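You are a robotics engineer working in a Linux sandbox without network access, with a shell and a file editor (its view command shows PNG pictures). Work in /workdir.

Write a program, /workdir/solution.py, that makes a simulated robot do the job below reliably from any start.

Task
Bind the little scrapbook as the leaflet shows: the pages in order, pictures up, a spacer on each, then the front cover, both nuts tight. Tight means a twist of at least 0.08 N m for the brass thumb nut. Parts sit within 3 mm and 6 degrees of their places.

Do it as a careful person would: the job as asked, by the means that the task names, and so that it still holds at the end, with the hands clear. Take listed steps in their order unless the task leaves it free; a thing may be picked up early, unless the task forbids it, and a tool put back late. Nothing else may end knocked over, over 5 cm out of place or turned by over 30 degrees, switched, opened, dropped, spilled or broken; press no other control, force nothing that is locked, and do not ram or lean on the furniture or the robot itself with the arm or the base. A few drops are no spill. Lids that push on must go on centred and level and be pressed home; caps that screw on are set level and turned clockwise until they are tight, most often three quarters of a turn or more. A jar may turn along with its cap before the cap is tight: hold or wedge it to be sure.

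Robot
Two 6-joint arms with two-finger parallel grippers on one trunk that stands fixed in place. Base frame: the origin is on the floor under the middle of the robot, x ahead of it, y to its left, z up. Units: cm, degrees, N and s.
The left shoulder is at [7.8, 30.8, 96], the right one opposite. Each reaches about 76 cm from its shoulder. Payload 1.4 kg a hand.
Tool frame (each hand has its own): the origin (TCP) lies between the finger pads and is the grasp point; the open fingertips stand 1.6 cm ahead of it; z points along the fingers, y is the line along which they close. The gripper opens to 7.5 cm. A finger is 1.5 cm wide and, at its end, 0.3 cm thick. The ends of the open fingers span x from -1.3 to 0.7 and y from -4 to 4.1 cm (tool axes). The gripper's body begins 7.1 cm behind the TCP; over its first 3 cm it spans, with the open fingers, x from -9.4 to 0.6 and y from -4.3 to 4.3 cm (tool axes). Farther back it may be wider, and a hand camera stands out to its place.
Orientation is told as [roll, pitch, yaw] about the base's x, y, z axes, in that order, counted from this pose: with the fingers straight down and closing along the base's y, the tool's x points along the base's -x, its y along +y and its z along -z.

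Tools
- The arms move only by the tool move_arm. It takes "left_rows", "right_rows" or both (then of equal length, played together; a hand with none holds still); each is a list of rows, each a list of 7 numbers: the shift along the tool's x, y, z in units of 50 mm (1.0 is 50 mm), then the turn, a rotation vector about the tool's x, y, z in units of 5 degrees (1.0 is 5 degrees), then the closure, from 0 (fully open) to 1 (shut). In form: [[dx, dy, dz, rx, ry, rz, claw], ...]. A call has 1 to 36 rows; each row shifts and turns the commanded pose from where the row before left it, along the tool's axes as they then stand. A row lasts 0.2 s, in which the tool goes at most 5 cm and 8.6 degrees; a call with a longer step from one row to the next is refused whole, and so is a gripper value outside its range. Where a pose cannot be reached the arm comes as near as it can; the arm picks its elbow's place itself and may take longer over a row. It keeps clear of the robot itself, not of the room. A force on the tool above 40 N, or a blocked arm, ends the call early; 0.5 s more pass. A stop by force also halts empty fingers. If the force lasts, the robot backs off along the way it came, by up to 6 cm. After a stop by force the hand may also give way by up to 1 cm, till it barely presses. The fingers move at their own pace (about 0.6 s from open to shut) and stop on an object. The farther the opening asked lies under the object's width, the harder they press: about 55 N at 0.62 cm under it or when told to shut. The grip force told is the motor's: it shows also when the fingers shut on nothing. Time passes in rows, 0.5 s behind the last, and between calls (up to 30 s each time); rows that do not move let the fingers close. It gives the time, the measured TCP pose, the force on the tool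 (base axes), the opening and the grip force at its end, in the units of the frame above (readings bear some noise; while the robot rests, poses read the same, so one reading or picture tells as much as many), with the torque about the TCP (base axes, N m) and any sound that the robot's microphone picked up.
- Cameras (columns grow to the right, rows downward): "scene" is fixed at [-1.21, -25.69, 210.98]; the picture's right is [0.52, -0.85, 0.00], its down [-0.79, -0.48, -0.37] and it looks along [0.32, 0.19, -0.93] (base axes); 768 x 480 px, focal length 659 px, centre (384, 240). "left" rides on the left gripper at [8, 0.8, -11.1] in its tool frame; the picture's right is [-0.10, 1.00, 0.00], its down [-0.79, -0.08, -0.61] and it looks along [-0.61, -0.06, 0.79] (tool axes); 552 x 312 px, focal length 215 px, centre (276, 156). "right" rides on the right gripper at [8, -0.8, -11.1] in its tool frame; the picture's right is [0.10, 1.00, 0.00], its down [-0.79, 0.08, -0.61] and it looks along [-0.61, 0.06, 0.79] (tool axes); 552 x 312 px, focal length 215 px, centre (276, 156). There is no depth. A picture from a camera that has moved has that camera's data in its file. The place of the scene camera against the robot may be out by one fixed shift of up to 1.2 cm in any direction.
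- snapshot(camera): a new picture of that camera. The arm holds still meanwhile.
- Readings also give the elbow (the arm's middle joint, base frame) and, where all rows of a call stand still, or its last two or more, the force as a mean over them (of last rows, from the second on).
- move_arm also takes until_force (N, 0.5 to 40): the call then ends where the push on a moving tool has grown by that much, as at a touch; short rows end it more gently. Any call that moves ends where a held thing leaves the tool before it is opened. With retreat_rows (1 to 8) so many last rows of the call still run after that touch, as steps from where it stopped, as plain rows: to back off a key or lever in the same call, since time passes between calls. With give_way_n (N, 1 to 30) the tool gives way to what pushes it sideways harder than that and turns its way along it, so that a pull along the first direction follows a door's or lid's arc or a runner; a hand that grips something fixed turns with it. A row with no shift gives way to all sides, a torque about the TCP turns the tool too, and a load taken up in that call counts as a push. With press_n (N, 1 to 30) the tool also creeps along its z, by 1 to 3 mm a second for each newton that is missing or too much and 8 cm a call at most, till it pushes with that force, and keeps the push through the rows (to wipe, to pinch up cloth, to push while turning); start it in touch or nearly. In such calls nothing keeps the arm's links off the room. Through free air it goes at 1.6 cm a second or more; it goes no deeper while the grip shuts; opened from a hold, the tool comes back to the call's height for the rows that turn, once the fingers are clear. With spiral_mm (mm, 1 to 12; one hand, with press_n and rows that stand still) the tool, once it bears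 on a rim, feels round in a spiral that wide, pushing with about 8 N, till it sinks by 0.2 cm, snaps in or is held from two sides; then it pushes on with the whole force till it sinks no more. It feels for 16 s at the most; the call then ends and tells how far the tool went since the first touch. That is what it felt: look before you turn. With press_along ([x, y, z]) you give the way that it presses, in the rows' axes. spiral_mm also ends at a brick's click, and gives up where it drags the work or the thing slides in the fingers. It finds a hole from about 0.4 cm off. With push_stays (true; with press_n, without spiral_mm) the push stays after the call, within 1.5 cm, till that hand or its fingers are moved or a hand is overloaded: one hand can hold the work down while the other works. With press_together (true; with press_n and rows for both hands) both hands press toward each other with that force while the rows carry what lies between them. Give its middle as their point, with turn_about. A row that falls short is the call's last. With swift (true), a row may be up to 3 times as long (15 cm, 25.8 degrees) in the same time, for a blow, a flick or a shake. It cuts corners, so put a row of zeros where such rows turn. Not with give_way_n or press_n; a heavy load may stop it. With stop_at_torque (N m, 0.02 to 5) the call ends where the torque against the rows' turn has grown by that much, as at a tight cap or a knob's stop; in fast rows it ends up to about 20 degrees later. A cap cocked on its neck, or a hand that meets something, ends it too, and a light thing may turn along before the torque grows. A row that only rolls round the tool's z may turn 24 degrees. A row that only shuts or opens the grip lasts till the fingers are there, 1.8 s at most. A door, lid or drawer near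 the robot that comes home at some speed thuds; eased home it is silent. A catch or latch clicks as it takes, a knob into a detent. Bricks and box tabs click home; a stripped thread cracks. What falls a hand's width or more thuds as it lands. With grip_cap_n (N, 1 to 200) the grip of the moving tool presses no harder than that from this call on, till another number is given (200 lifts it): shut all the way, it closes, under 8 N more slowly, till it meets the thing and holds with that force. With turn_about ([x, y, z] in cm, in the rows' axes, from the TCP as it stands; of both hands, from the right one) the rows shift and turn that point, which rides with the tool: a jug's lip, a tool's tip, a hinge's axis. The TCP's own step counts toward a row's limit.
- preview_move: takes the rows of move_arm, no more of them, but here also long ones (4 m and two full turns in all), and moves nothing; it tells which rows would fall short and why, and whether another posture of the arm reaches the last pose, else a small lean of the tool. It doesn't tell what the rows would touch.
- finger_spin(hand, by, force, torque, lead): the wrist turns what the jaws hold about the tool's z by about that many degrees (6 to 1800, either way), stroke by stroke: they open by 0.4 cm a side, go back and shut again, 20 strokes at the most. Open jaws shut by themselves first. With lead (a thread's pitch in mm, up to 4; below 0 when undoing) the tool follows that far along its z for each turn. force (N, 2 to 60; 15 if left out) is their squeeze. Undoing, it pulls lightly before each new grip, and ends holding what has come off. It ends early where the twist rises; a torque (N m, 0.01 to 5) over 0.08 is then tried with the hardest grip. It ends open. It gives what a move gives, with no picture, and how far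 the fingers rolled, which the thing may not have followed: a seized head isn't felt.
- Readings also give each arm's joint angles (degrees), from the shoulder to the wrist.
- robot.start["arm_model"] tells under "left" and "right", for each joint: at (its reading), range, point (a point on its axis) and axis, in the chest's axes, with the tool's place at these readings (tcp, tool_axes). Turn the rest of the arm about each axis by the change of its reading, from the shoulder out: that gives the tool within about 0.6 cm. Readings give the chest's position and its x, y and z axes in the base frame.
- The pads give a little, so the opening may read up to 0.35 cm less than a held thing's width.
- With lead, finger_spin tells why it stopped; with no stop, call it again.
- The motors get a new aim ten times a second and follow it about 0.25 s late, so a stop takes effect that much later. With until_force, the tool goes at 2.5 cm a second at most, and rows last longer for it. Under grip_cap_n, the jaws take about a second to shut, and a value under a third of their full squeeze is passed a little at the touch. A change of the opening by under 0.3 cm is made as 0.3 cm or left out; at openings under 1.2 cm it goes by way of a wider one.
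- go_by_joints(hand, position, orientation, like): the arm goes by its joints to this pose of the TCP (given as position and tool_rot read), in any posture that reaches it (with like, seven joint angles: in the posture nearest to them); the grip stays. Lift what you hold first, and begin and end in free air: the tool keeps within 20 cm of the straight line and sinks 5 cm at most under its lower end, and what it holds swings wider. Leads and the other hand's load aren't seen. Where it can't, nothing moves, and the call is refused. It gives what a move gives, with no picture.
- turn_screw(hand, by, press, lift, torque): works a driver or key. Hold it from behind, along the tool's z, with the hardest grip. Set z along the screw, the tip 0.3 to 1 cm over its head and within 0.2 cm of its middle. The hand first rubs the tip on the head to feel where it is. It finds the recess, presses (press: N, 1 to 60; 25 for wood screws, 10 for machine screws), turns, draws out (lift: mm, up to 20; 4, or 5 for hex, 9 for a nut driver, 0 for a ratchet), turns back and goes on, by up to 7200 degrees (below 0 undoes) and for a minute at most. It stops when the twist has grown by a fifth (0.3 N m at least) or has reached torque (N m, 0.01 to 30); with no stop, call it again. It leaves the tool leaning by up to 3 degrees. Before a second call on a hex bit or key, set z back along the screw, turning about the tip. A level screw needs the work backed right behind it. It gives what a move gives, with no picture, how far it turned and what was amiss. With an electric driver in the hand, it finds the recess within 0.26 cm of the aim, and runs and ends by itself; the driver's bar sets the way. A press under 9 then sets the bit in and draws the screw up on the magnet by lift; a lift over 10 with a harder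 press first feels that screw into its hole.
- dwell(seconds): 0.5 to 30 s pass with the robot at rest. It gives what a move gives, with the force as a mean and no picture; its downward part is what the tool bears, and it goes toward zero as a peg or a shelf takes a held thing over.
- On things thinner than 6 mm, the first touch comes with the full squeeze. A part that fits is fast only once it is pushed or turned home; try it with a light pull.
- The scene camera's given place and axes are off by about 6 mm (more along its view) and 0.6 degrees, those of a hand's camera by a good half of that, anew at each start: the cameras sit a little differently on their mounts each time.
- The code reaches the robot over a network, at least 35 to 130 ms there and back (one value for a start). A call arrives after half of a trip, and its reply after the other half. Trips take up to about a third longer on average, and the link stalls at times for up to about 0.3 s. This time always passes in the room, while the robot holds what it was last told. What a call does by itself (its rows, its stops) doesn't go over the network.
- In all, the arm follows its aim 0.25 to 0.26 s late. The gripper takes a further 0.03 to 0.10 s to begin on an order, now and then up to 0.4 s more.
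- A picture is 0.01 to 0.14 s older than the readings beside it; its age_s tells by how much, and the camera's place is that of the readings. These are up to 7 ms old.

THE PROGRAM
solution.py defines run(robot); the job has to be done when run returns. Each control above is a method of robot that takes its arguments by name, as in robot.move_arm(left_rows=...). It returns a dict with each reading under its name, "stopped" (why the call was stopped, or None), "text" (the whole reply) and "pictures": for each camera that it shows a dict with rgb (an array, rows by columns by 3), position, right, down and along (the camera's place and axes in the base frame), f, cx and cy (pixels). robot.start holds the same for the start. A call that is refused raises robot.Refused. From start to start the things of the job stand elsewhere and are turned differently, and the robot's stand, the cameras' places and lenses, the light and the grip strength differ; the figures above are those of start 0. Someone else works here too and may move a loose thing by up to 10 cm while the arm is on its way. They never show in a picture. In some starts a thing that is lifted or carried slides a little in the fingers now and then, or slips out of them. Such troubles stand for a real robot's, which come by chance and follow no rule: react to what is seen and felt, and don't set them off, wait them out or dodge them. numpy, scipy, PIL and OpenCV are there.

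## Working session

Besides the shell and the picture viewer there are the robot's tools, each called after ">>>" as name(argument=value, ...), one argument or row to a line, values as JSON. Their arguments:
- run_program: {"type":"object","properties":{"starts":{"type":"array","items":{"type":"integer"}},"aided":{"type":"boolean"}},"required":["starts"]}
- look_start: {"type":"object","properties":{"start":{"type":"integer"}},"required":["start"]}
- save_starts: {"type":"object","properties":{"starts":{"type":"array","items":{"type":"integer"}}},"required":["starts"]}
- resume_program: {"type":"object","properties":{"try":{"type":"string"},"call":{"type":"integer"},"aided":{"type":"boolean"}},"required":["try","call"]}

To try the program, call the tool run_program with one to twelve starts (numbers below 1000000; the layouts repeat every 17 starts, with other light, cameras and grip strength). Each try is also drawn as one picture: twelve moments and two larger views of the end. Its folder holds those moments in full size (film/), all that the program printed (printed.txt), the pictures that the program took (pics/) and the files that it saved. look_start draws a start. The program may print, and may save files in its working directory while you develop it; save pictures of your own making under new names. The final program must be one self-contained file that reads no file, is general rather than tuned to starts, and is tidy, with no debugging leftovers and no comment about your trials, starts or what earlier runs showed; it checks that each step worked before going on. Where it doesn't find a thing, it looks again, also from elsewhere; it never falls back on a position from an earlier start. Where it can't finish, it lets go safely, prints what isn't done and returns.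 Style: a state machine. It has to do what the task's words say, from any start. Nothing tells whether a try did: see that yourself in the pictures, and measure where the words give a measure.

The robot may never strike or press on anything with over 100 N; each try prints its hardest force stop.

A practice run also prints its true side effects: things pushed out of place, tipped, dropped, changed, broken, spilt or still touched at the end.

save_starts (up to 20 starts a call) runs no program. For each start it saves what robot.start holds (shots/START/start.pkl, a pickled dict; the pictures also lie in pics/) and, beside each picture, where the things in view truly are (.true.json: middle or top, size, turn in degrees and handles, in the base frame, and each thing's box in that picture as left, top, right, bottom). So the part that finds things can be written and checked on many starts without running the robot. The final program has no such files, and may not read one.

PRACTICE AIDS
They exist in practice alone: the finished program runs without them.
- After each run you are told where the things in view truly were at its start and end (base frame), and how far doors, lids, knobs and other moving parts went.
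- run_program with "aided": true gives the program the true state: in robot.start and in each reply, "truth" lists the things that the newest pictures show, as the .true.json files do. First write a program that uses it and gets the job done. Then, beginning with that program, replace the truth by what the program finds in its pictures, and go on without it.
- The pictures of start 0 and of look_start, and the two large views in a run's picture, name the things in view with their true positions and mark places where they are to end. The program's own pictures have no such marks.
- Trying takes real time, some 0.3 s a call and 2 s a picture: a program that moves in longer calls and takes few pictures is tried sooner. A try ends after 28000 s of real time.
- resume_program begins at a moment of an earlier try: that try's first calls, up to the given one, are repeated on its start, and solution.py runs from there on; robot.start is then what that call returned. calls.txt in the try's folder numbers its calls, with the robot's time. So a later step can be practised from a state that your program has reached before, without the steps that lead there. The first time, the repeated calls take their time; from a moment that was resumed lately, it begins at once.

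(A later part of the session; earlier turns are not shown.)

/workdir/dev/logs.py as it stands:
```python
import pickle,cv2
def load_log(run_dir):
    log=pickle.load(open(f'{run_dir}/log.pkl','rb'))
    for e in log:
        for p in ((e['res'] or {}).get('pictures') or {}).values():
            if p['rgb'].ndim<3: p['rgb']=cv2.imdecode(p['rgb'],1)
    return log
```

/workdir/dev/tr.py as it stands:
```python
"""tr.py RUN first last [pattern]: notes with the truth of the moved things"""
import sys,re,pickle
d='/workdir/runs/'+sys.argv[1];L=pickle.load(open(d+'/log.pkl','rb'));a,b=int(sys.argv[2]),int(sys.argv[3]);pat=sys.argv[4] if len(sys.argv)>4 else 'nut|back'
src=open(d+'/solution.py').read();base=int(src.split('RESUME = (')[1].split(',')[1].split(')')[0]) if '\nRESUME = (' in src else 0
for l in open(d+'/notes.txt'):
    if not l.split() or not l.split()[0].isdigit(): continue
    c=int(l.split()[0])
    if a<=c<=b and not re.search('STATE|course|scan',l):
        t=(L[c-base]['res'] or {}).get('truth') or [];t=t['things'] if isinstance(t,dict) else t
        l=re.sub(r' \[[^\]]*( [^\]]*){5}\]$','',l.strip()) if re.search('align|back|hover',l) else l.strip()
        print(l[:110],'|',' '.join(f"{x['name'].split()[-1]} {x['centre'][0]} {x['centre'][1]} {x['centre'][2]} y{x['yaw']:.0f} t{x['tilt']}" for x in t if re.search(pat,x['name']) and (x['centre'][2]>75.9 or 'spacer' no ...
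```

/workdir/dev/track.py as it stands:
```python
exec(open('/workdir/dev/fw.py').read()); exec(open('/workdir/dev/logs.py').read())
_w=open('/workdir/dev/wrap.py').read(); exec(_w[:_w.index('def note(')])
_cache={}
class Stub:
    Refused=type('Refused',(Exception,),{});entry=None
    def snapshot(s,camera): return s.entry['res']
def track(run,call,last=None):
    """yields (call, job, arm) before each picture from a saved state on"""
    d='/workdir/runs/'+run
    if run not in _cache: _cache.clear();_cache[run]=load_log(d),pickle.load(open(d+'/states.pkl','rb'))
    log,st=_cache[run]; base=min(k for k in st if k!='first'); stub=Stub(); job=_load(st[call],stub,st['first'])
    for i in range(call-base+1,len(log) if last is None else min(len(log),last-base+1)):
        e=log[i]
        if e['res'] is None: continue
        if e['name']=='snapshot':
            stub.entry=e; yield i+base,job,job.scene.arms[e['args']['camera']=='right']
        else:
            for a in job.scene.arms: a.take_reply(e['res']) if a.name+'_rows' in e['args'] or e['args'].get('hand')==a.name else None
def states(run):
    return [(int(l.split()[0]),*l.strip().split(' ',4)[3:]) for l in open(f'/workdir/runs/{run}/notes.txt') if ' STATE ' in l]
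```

>>> run_program(
  starts=[200022,200023,200029,200032],
  aided=true,
)

```text
start 200022: the program ran to its end; ended at 1107 s after 597 calls; force stops 0; side effects: none; picture: runs/029_start200022/film.png
truly, at the start (base frame, cm): blue scrapbook page middle [42.0, 0.0, 75.7], turned -90.0 degrees; grey spacer strip middle [41.5, -28.5, 75.5], turned -90.0 degrees; yellow scrapbook page middle [51.2, 14.5, 75.7], turned -90.0 degrees; grey spacer strip middle [41.5, -34.0, 75.5], turned -90.0 degrees; green scrapbook page middle [51.2, 0.0, 75.7], turned -90.0 degrees; grey spacer strip middle [41.5, -39.5, 75.5], turned -90.0 degrees; pink scrapbook page middle [42.0, 14.5, 75.7], turned -90.0 degrees; grey spacer strip middle [41.5, -45.0, 75.5], turned -90.0 degrees; scrapbook front middle [51.2, -31.6, 75.6], turned -90.0 degrees; brass thumb nut middle [49.3, -40.8, 74.9], turned 96.0 degrees; brass thumb nut middle [51.1, -45.8, 74.9], turned 92.0 degrees; green craft board middle [47.0, -15.0, 74.6], turned -90.0 degrees; scrapbook back middle [49.5, -15.1, 77.1], turned -90.0 degrees
truly, at the end (base frame, cm): blue scrapbook page middle [49.4, -15.0, 76.0], turned -90.0 degrees; grey spacer strip middle [49.5, -10.3, 76.1], turned 90.0 degrees; yellow scrapbook page middle [49.5, -15.0, 76.5], turned -89.0 degrees; grey spacer strip middle [49.5, -10.3, 76.6], turned 90.0 degrees; green scrapbook page middle [49.4, -15.0, 77.0], turned -90.0 degrees; grey spacer strip middle [49.5, -10.4, 77.1], turned 90.0 degrees; pink scrapbook page middle [49.4, -15.0, 77.6], turned -90.0 degrees; grey spacer strip middle [49.5, -10.3, 77.7], turned 90.0 degrees; scrapbook front middle [49.5, -15.0, 78.0], turned -90.0 degrees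; brass thumb nut middle [51.3, -10.3, 78.8], turned 179.0 degrees; brass thumb nut middle [47.7, -10.3, 78.8], turned 173.0 degrees; green craft board middle [47.0, -15.0, 74.6], turned -90.0 degrees; scrapbook back middle [49.5, -15.1, 77.1], turned -90.0 degrees; orange t-shirt middle [61.1, 43.7, 77.3], its own corners (two of the hem, then the upper outer ends) [[53.8, 43.7, 73.6], [61.0, 45.1, 73.6], [66.4, 34.4, 73.6], [56.2, 52.1, 73.6]], the middle of its top edge [69.0, 42.7, 74.2], 19% lying open; folded teal t-shirt middle [49.3, 73.2, 76.6], turned -89.0 degrees
The scrapbook is bound.
real 1515 sim 1107.0 calls 598 todo 0 setbacks 2

start 200023: the program ran to its end; ended at 1788 s after 958 calls; force stops 0; side effects: none; picture: runs/029_start200023/film.png
truly, at the start (base frame, cm): blue scrapbook page middle [47.0, 10.0, 75.7], turned -90.0 degrees; grey spacer strip middle [46.5, -18.5, 75.5], turned -90.0 degrees; yellow scrapbook page middle [56.2, 24.5, 75.7], turned -90.0 degrees; grey spacer strip middle [46.5, -24.0, 75.5], turned -90.0 degrees; green scrapbook page middle [56.2, 10.0, 75.7], turned -90.0 degrees; grey spacer strip middle [46.5, -29.5, 75.5], turned -90.0 degrees; pink scrapbook page middle [47.0, 24.5, 75.7], turned -90.0 degrees; grey spacer strip middle [46.5, -35.0, 75.5], turned -90.0 degrees; scrapbook front middle [56.2, -21.6, 75.6], turned -90.0 degrees; brass thumb nut middle [58.1, -39.3, 74.9], turned -33.0 degrees; brass thumb nut middle [57.1, -44.4, 74.0], turned 48.0 degrees; green craft board middle [52.0, -5.0, 74.6], turned -90.0 degrees; scrapbook back middle [54.5, -5.1, 77.1], turned -90.0 degrees
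truly, at the end (base frame, cm): blue scrapbook page middle [54.5, -5.0, 76.0], turned -90.0 degrees; grey spacer strip middle [54.5, -0.3, 76.1], turned -90.0 degrees; yellow scrapbook page middle [54.5, -4.9, 76.5], turned -90.0 degrees; green scrapbook page middle [54.5, -4.9, 77.0], turned -90.0 degrees; grey spacer strip middle [54.5, -0.2, 76.6], turned -91.0 degrees; pink scrapbook page middle [54.5, -4.9, 77.6], turned -90.0 degrees; grey spacer strip middle [54.5, -0.3, 77.1], turned 90.0 degrees; scrapbook front middle [54.4, -5.0, 78.0], turned -91.0 degrees; brass thumb nut middle [56.3, -0.2, 78.8], turned 7.0 degrees; brass thumb nut middle [52.7, -0.2, 78.8], turned -147.0 degrees; orange t-shirt middle [66.1, 53.7, 77.3], its own corners (two of the hem, then the upper outer ends) [[58.8, 53.7, 73.6], [66.0, 55.1, 73.6], [71.4, 44.3, 73.6], [61.2, 62.1, 73.6]], the middle of its top edge [74.0, 52.7, 74.2], 19% lying open; green craft board middle [52.0, -5.0, 74.6], turned -90.0 degrees; scrapbook back middle [54.5, -5.0, 77.1], turned -90.0 degrees
The scrapbook is bound.
real 2725 sim 1787.8 calls 959 todo 0 setbacks 11

start 200029: the program ran to its end; ended at 1291 s after 710 calls; force stops 0; side effects: none; picture: runs/029_start200029/film.png
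truly, at the start (base frame, cm): blue scrapbook page middle [42.0, 20.0, 75.7], turned -90.0 degrees; grey spacer strip middle [41.5, -8.5, 75.5], turned -90.0 degrees; yellow scrapbook page middle [51.2, 34.5, 75.7], turned -90.0 degrees; grey spacer strip middle [41.5, -14.0, 75.5], turned -90.0 degrees; green scrapbook page middle [51.2, 20.0, 75.7], turned -90.0 degrees; grey spacer strip middle [41.5, -19.5, 75.5], turned -90.0 degrees; pink scrapbook page middle [42.0, 34.5, 75.7], turned -90.0 degrees; grey spacer strip middle [41.5, -25.0, 75.5], turned -90.0 degrees; scrapbook front middle [51.2, -11.6, 75.6], turned -90.0 degrees; brass thumb nut middle [50.1, -23.7, 74.9], turned 142.0 degrees; brass thumb nut middle [50.4, -35.5, 74.0], turned 5.0 degrees; scrapbook back middle [49.5, 4.9, 77.1], turned -90.0 degrees; green craft board middle [47.0, 5.0, 74.6], turned -90.0 degrees; scrapbook leaflet middle [73.7, 9.4, 86.8], turned -89.0 degrees
truly, at the end (base frame, cm): blue scrapbook page middle [49.4, 5.0, 76.0], turned -90.0 degrees; grey spacer strip middle [49.5, 9.8, 76.1], turned -89.0 degrees; yellow scrapbook page middle [49.5, 5.0, 76.5], turned -90.0 degrees; grey spacer strip middle [49.5, 9.7, 76.6], turned -89.0 degrees; green scrapbook page middle [49.5, 5.0, 77.0], turned -90.0 degrees; grey spacer strip middle [49.5, 9.7, 77.1], turned -90.0 degrees; pink scrapbook page middle [49.5, 5.0, 77.6], turned -90.0 degrees; scrapbook front middle [49.4, 5.0, 78.0], turned -90.0 degrees; brass thumb nut middle [51.2, 9.7, 78.8], turned -167.0 degrees; brass thumb nut middle [47.6, 9.7, 78.8], turned 126.0 degrees; green craft board middle [47.0, 5.0, 74.6], turned -90.0 degrees; scrapbook back middle [49.5, 5.0, 77.1], turned -90.0 degrees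; orange t-shirt middle [61.1, 63.7, 77.3], its own corners (two of the hem, then the upper outer ends) [[53.8, 63.7, 73.6], [61.0, 65.1, 73.6], [66.4, 54.4, 73.6], [56.2, 72.1, 73.6]], the middle of its top edge [69.0, 62.7, 74.2], 19% lying open
The scrapbook is bound.
real 1671 sim 1291.3 calls 711 todo 0 setbacks 6

start 200032: the program ran to its end; ended at 1234 s after 683 calls; force stops 0; side effects: none; picture: runs/029_start200032/film.png
truly, at the start (base frame, cm): blue scrapbook page middle [47.0, 10.0, 75.7], turned -90.0 degrees; grey spacer strip middle [46.5, -18.5, 75.5], turned -90.0 degrees; yellow scrapbook page middle [56.2, 24.5, 75.7], turned -90.0 degrees; grey spacer strip middle [46.5, -24.0, 75.5], turned -90.0 degrees; green scrapbook page middle [56.2, 10.0, 75.7], turned -90.0 degrees; grey spacer strip middle [46.5, -29.5, 75.5], turned -90.0 degrees; pink scrapbook page middle [47.0, 24.5, 75.7], turned -90.0 degrees; grey spacer strip middle [46.5, -35.0, 75.5], turned -90.0 degrees; scrapbook front middle [56.2, -21.6, 75.6], turned -90.0 degrees; brass thumb nut middle [56.2, -32.5, 74.9], turned -90.0 degrees; brass thumb nut middle [57.1, -40.9, 74.9], turned -61.0 degrees; green craft board middle [52.0, -5.0, 74.6], turned -90.0 degrees; scrapbook back middle [54.5, -5.1, 77.1], turned -90.0 degrees
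truly, at the end (base frame, cm): blue scrapbook page middle [54.4, -4.9, 76.0], turned -90.0 degrees; grey spacer strip middle [54.5, -0.2, 76.1], turned -90.0 degrees; yellow scrapbook page middle [54.5, -4.9, 76.5], turned -91.0 degrees; grey spacer strip middle [54.5, -0.2, 76.6], turned -91.0 degrees; green scrapbook page middle [54.5, -5.0, 77.0], turned -90.0 degrees; grey spacer strip middle [54.5, -0.3, 77.1], turned 90.0 degrees; pink scrapbook page middle [54.5, -5.0, 77.6], turned -89.0 degrees; grey spacer strip middle [54.5, -0.3, 77.7], turned 91.0 degrees; scrapbook front middle [54.5, -5.0, 78.0], turned -90.0 degrees; brass thumb nut middle [56.3, -0.3, 78.8], turned -51.0 degrees; brass thumb nut middle [52.7, -0.3, 78.8], turned -96.0 degrees; orange t-shirt middle [66.1, 53.7, 77.3], its own corners (two of the hem, then the upper outer ends) [[58.8, 53.7, 73.6], [66.0, 55.1, 73.6], [71.4, 44.3, 73.6], [61.2, 62.1, 73.6]], the middle of its top edge [74.0, 52.7, 74.2], 19% lying open; green craft board middle [52.0, -5.0, 74.6], turned -90.0 degrees; scrapbook back middle [54.5, -5.0, 77.1], turned -90.0 degrees
The scrapbook is bound.
real 1822 sim 1234.3 calls 684 todo 0 setbacks 1
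```

```bash
cd /workdir; cat > dev/sb.sh <<'EOF'
#!/bin/bash
for r in "$@"; do echo "== $r"; awk '/ STATE /{st=$4" "$5" "$6} /SETBACK|GONE|Traceback/{print $0" <"st">"}' $r/notes.txt | cut -c1-150
awk '/ STATE /{if(st=="thread"||st=="set_nut"||st=="lower"&&p>1) printf "%s%s:%d/%d ", (st=="lower"?"L-":""), substr(nm,1,5), ($1-c0)/2-p, p; st=$4; nm=$5; c0=$1;p=0} /push/{p++}' $r/notes.txt; echo; grep -E "tight [0-9]|pinch" $r/notes.txt | cut -d' ' -f3- | tr '\n' ';'; echo; done
EOF
chmod +x dev/sb.sh; dev/sb.sh runs/029*; python dev/events.py $(ls runs | grep ^029) | cut -c1-200
```

```text
== runs/029_start200022
452 802s SETBACK the nut is not seen under the hand <pick nut >
458 810s GONE nut 0.00 [1.63 -35.52 -1.01 -0.12 0.26 0.00] <find nut >
463 819s SETBACK the nut does not lie as it seemed to <pick nut >
blue:3/1 space:2/1 yello:3/1 space:5/1 green:5/3 space:3/2 L-space:1/4 pink:8/1 space:4/1 front:8/2 nut:1/1 nut:3/1 
pinch 5.76;tight 12;tight 13;tight 1;pinch 5.73;
== runs/029_start200023
249 395s SETBACK a pose is beyond the right arm <thread spacer >
307 471s SETBACK the pink page does not lie on the stack <check_seat pink page>
331 531s SETBACK the pink page does not lie on the stack <check_seat pink page>
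403 668s SETBACK the spacer does not lie on the stack <check_seat spacer >
480 818s SETBACK the stack is not squared <square None >
508 868s SETBACK the stack is not squared <square None >
540 923s SETBACK the stack is not squared <square None >
850 1597s SETBACK the stack is not squared <square None >
880 1650s SETBACK the stack is not squared <square None >
908 1699s SETBACK the stack is not squared <square None >
936 1755s SETBACK the stack is not squared <square None >
blue:4/1 space:3/2 yello:5/2 L-yello:1/4 space:7/3 green:3/2 space:11/5 space:3/3 pink:5/3 space:10/4 front:3/2 nut:3/1 nut:2/1 
pinch 6.22;pinch 6.19;pinch 6.22;pinch 6.19;pinch 6.22;pinch 6.19;pinch 6.22;pinch 6.19;pinch 6.19;pinch 6.22;pinch 6.19;pinch 5.75;tight 21;tight 17;tight 1;pinch 6.80;pinch 6.78;pinch 6.80;pinch 6.19;pinch 6.19;pinch 6.22;pinch 6.22;pinch 6.19;pinch 6.22;pinch 6.19;pinch 6.19;pinch 6.22;pinch 5.75;
== runs/029_start200029
223 303s SETBACK the pink page does not lie on the stack <check_seat pink page>
258 363s SETBACK the spacer does not lie on the stack <check_seat spacer >
335 509s SETBACK the stack is not squared <square None >
389 623s SETBACK the nut is not on its post <reach_nut nut >
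498 868s SETBACK the nut does not lie as it seemed to <pick nut >
535 932s SETBACK the nut does not lie as it seemed to <pick nut >
blue:7/1 space:2/1 yello:4/1 space:2/1 green:2/1 L-green:1/2 space:1/2 pink:2/1 space:1/1 front:2/1 nut:5/1 nut:1/1 
pinch 5.76;pinch 5.76;tight 13;tight 13;tight 1;pinch 6.80;pinch 5.76;
== runs/029_start200032
516 878s SETBACK the nut is not seen in the hand <carry nut >
blue:6/2 space:2/2 yello:5/2 L-yello:1/4 space:3/2 L-space:1/4 green:5/2 space:4/2 pink:5/2 space:5/2 front:3/1 nut:2/1 nut:6/1 
pinch 5.74;tight 23;tight 17;tight 1;pinch 6.22;pinch 5.74;
== 029_start200022 598
6 MOVED scrapbook leaflet [77.1, -4.0, 86.8] -91.0 0 []
452 MOVED brass thumb nut [44.2, -39.9, 74.9] 89.0 0 [[49.3, -40.8, 74.9], [51.1, -45.8, 74.9], [48.3, -40.4, 75.7], [51.4, -10.2, 82.4]]
== 029_start200023 959
11 MOVED scrapbook leaflet [85.9, -11.6, 86.8] -80.0 0 []
== 029_start200029 711
529 MOVED brass thumb nut [39.3, 3.7, 75.2] -147.0 90 [[50.1, -23.7, 74.9], [50.4, -35.5, 74.0], [49.1, -23.5, 75.8], [51.5, 9.4, 82.6]]
== 029_start200032 684
11 MOVED scrapbook leaflet [86.0, -6.7, 86.8] -101.0 0 []
```

```bash
cd /workdir; cat > dev/n.sh <<'EOF'
#!/bin/bash
awk -v a=$2 -v b=$3 '$1>=a && $1<=b' /workdir/runs/$1/notes.txt | grep -vE "${4:-XXXX}" | sed 's/\b0\././g' | cut -c1-130 | awk '{ $2=""; if($0!=l) print; l=$0 }'
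EOF
chmod +x dev/n.sh; dev/n.sh 029_start200023 455 510; echo ....; dev/n.sh 029_start200029 312 356
```

```text
455  STATE check_seat front cover
456  holes [.00 .02 2.29] .13 .94 .40
456  released [.00 .02 2.29 -.81 2.08 -.16] .94
456  STATE choose None
456  STATE square None
461  hover [-.09 .23 .14] None
463  hover [-.12 -.05 -.44] None
465  hover [.04 .03 .01] None
467  down [-.11 -.11 -.45] None
469  down [.10 -.04 .13] None
470  pinch 6.22
473  pinch 6.19
476  pinch 6.22
480  squared [.10 .01 .13 .27 -2.74 -1.77] [-.07 .02 2.39 -.11 .29 -.17] .81
480  SETBACK the stack is not squared
480  STATE recover None
484  STATE find None
486  scan True []
486  STATE inspect None
486  STATE choose None
486  STATE square None
491  hover [-.19 .23 -.24] None
493  hover [.13 -.11 .13] None
495  down [.12 -.15 -.29] None
497  down [.15 -.14 -.04] None
498  pinch 6.19
501  pinch 6.22
504  pinch 6.19
508  squared [.04 .02 .11 .20 -2.24 -1.69] [-.04 .03 2.38 -.13 .36 -.31] .84
508  SETBACK the stack is not squared
508  STATE recover None
....
312  STATE check_seat front cover
313  holes [.01 -.02 2.53] .01 1.00 -1.80
313  released [.01 -.02 2.53 2.19 .19 -.19] 1.00
313  STATE choose None
313  STATE square None
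319  hover [.20 .25 .26] None
321  hover [.14 .38 .07] None
323  hover [-.12 .01 -.30] None
325  hover [-.15 .11 -.39] None
327  hover [-.05 .11 -.13] None
329  down [.04 .04 -.18] None
331  down [.20 -.06 .34] None
332  pinch 5.76
335  squared [.11 .15 .92 3.41 -.34 .65] [.00 .00 2.42 .00 .00 .00] .41
335  SETBACK the stack is not squared
335  STATE recover None
339  STATE find None
341  scan True []
341  STATE inspect None
341  STATE choose None
341  STATE square None
346  hover [.14 .05 -.11] None
348  down [-.02 .12 -.12] None
349  pinch 5.76
352  squared [-.10 .19 .87 3.26 -.37 .46] [-.01 -.00 2.30 -.59 -.02 -.07] .90
352  STATE choose None
353  grip right carry [-.54 -.31 1.92 -37.13 140.58 11.82] 1.63 4.03
353  STATE pick nut
356  merit .98 1.08
```

```bash
cd /workdir; cat dev/crops.py dev/ov.py | head -40
```

```text
"""crops.py RUN calls box scale cols [gain]"""
import sys,numpy as np
exec(open('/workdir/dev/logs.py').read())
d='/workdir/runs/'+sys.argv[1];L=load_log(d);base=int(open(d+'/notes.txt').readline().split()[0]) if False else None
src=open(d+'/solution.py').read();base=int(src.split('RESUME = (')[1].split(',')[1].split(')')[0]) if 'RESUME = (' in src else 0
box=eval(sys.argv[3]);S=float(sys.argv[4]);cols=int(sys.argv[5]);g=float(sys.argv[6]) if len(sys.argv)>6 else 1.3;ims=[]
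for c in eval(sys.argv[2]):
    if L[c-base]['name']!='snapshot': continue
    im=list(L[c-base]['res']['pictures'].values())[0]['rgb'][box[1]:box[3],box[0]:box[2],::-1]
    im=cv2.resize(np.clip(im*g,0,255).astype('uint8'),None,fx=S,fy=S,interpolation=cv2.INTER_CUBIC);cv2.putText(im,str(c),(5,20),0,.6,(0,255,255),2);ims.append(im)
while len(ims)%cols: ims.append(ims[0]*0)
cv2.imwrite('/workdir/v/a.png',np.vstack([np.hstack(ims[i:i+cols]) for i in range(0,len(ims),cols)]))
"""ov.py RUN calls [scale] [cols] [box]: overlays with the belief saved at the next STATE note after each picture, or tracked"""
exec(open('/workdir/dev/track.py').read())
run=sys.argv[1];calls=eval(sys.argv[2]);S=int(sys.argv[3]) if len(sys.argv)>3 else 2;cols=int(sys.argv[4]) if len(sys.argv)>4 else 1;box=eval(sys.argv[5]) if len(sys.argv)>5 else None
d='/workdir/runs/'+run;log=load_log(d);st=pickle.load(open(d+'/states.pkl','rb'));keys=sorted(k for k in st if k!='first');base=keys[0];ims=[]
for c in calls:
    e=log[c-base];assert e['name']=='snapshot',(c,e['name'])
    stub=Stub();stub.entry=e;job=_load(st[max(k for k in keys if k<=c)],stub,st['first']);sc=job.scene;arm=sc.arms[e['args']['camera']=='right']
    if c in keys: arm.reply=e['res'] if arm.name+'_width' in e['res'] else arm.reply;view=arm.photograph();view.balance(sc.bodies+sc.covers)
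    else:
        for cc,job,arm in track(run,max(k for k in keys if k<=c),c):
            sc=job.scene
            try: view=sc.look(arm,job.part)
            except Setback as s: print(cc,s);view=arm.photograph()
    print(c,{b.name:round(m,2) for b,m in sc.matches.items()},rel(sc.book.local),job.part and rel(sc.in_book(job.part)))
    im=draw(sc,view,S,box);cv2.putText(im,str(c),(5,20),0,.6,(0,255,255),2);ims.append(im)
sheet(ims,'/workdir/v/a.png',cols)
```

```bash
cd /workdir; python dev/tr.py 029_start200023 456 482 'back|front' | cut -c1-170; python dev/tr.py 029_start200029 313 353 'back|front' | cut -c1-170; python dev/crops.py 029_start200023 "[459,469,480,497]" "(130,40,430,260)" 2 2 1.4; python - <<'EOF'
import pickle
L=pickle.load(open('/workdir/runs/029_start200023/log.pkl','rb'))
for c in range(465,481):
    r=L[c]['res']
    if L[c]['name']=='move_arm':
        h='left' if 'left_rows' in L[c]['args'] else 'right'
        print(c,h,r[h+'_position'],r[h+'_tool_rot'],r[h+'_contact_force'],r[h+'_width'],r[h+'_finger_force'])
EOF
```

```text
456 773s holes [0.00 0.02 2.29] 0.13 0.94 0.40 | front 54.4 -5.0 78.0 y-92 t0 back 54.5 -5.0 77.1 y-90 t0
456 773s released [0.00 0.02 2.29 -0.81 2.08 -0.16] 0.94 | front 54.4 -5.0 78.0 y-92 t0 back 54.5 -5.0 77.1 y-90 t0
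461 780s hover [-0.09 0.23 0.14] None | front 54.4 -5.0 78.0 y-92 t0 back 54.5 -5.0 77.1 y-90 t0
463 784s hover [-0.12 -0.05 -0.44] None | front 54.4 -5.0 78.0 y-92 t0 back 54.5 -5.0 77.1 y-90 t0
465 787s hover [0.04 0.03 0.01] None | front 54.4 -5.0 78.0 y-92 t0 back 54.5 -5.0 77.1 y-90 t0
467 789s down [-0.11 -0.11 -0.45] None | front 54.4 -5.0 78.0 y-92 t0 back 54.5 -5.0 77.1 y-90 t0
469 792s down [0.10 -0.04 0.13] None | front 54.4 -5.0 78.0 y-92 t0 back 54.5 -5.0 77.1 y-90 t0
470 798s pinch 6.22 | front 54.2 -5.0 78.0 y-92 t0 back 54.4 -5.0 77.1 y-90 t0
473 806s pinch 6.19 | front 54.2 -5.0 78.1 y-92 t1 back 54.4 -5.0 77.2 y-90 t1
476 814s pinch 6.22 | front 54.2 -5.0 78.0 y-92 t0 back 54.4 -5.0 77.2 y-90 t0
480 818s squared [0.10 0.01 0.13 0.27 -2.74 -1.77] [-0.07 0.02 2.39 -0.11 0.29 -0.17] 0.81 | front 54.2 -5.0 78.0 y-92 t0 back 54.4 -5.0 77.1 y-90 t0
480 818s SETBACK the stack is not squared | front 54.2 -5.0 78.0 y-92 t0 back 54.4 -5.0 77.1 y-90 t0
313 459s holes [0.01 -0.02 2.53] 0.01 1.00 -1.80 | front 49.7 4.9 78.6 y-89 t6 back 49.5 5.0 77.1 y-90 t0
313 459s released [0.01 -0.02 2.53 2.19 0.19 -0.19] 1.00 | front 49.7 4.9 78.6 y-89 t6 back 49.5 5.0 77.1 y-90 t0
319 473s hover [0.20 0.25 0.26] None | front 49.7 4.9 78.6 y-89 t6 back 49.5 5.0 77.1 y-90 t0
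321 477s hover [0.14 0.38 0.07] None | front 49.7 4.9 78.6 y-89 t6 back 49.5 5.0 77.1 y-90 t0
323 482s hover [-0.12 0.01 -0.30] None | front 49.7 4.9 78.6 y-89 t6 back 49.5 5.0 77.1 y-90 t0
325 488s hover [-0.15 0.11 -0.39] None | front 49.7 4.9 78.6 y-89 t6 back 49.5 5.0 77.1 y-90 t0
327 493s hover [-0.05 0.11 -0.13] None | front 49.7 4.9 78.6 y-89 t6 back 49.5 5.0 77.1 y-90 t0
329 498s down [0.04 0.04 -0.18] None | front 49.7 4.9 78.6 y-89 t6 back 49.5 5.0 77.1 y-90 t0
331 502s down [0.20 -0.06 0.34] None | front 49.7 4.9 78.6 y-89 t6 back 49.5 5.0 77.1 y-90 t0
332 507s pinch 5.76 | front 49.5 5.0 78.0 y-90 t0 back 49.5 5.0 77.1 y-90 t0
335 509s squared [0.11 0.15 0.92 3.41 -0.34 0.65] [0.00 0.00 2.42 0.00 0.00 0.00] 0.41 | front 49.5 5.0 78.0 y-90 t0 back 49.5 5.0 77.1 y-90 t0
335 509s SETBACK the stack is not squared | front 49.5 5.0 78.0 y-90 t0 back 49.5 5.0 77.1 y-90 t0
346 526s hover [0.14 0.05 -0.11] None | front 49.5 5.0 78.0 y-90 t0 back 49.5 5.0 77.1 y-90 t0
348 528s down [-0.02 0.12 -0.12] None | front 49.5 5.0 78.0 y-90 t0 back 49.5 5.0 77.1 y-90 t0
349 533s pinch 5.76 | front 49.4 5.0 78.0 y-90 t0 back 49.5 5.0 77.2 y-90 t0
352 536s squared [-0.10 0.19 0.87 3.26 -0.37 0.46] [-0.01 -0.00 2.30 -0.59 -0.02 -0.07] 0.90 | front 49.4 5.0 78.0 y-90 t0 back 49.5 5.0 77.1 y-90 t0
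353 542s grip right carry [-0.54 -0.31 1.92 -37.13 140.58 11.82] 1.63 4.03 | front 49.4 5.0 78.0 y-90 t0 back 49.5 5.0 77.1 y-90 t0
466 right [54.3, -6.21, 77.97] [-2.8, -21.9, 88.0] [0.8, 0.3, 0.7] 7.48 0.1
468 right [54.06, -6.26, 77.41] [-2.5, -21.7, 87.9] [-0.9, -0.7, 1.2] 7.48 0.1
470 right [53.93, -6.19, 77.2] [-2.1, -21.7, 87.9] [-3.6, -1.9, 0.4] 6.22 11.7
471 right [53.9, -6.29, 77.25] [-2.0, -21.7, 87.8] [0.0, 1.1, -0.2] 7.5 0.0
472 right [53.79, -6.32, 77.26] [-1.7, -21.5, 87.7] [-1.0, -0.2, -1.3] 7.5 0.0
473 right [53.93, -6.3, 77.36] [-2.2, -21.6, 87.9] [-0.1, -0.4, 0.0] 6.19 10.3
474 right [53.91, -6.32, 77.35] [-2.1, -21.5, 87.9] [-0.5, 0.2, -0.3] 7.5 0.1
475 right [53.7, -6.49, 77.36] [-1.5, -21.2, 87.6] [-1.3, -1.2, -0.3] 7.5 0.0
476 right [53.95, -6.41, 77.38] [-2.3, -21.3, 87.9] [1.4, 0.2, -1.2] 6.22 9.8
477 right [53.85, -6.52, 77.34] [-2.0, -21.1, 87.7] [-1.1, 0.9, 0.3] 7.5 0.1
478 right [53.69, -6.56, 77.35] [-1.6, -21.0, 87.6] [-2.3, -1.3, -1.4] 7.5 0.0
479 right [53.58, -6.73, 80.72] [-0.9, -20.6, 87.3] [-2.4, -1.3, -0.4] 7.5 0.0
```

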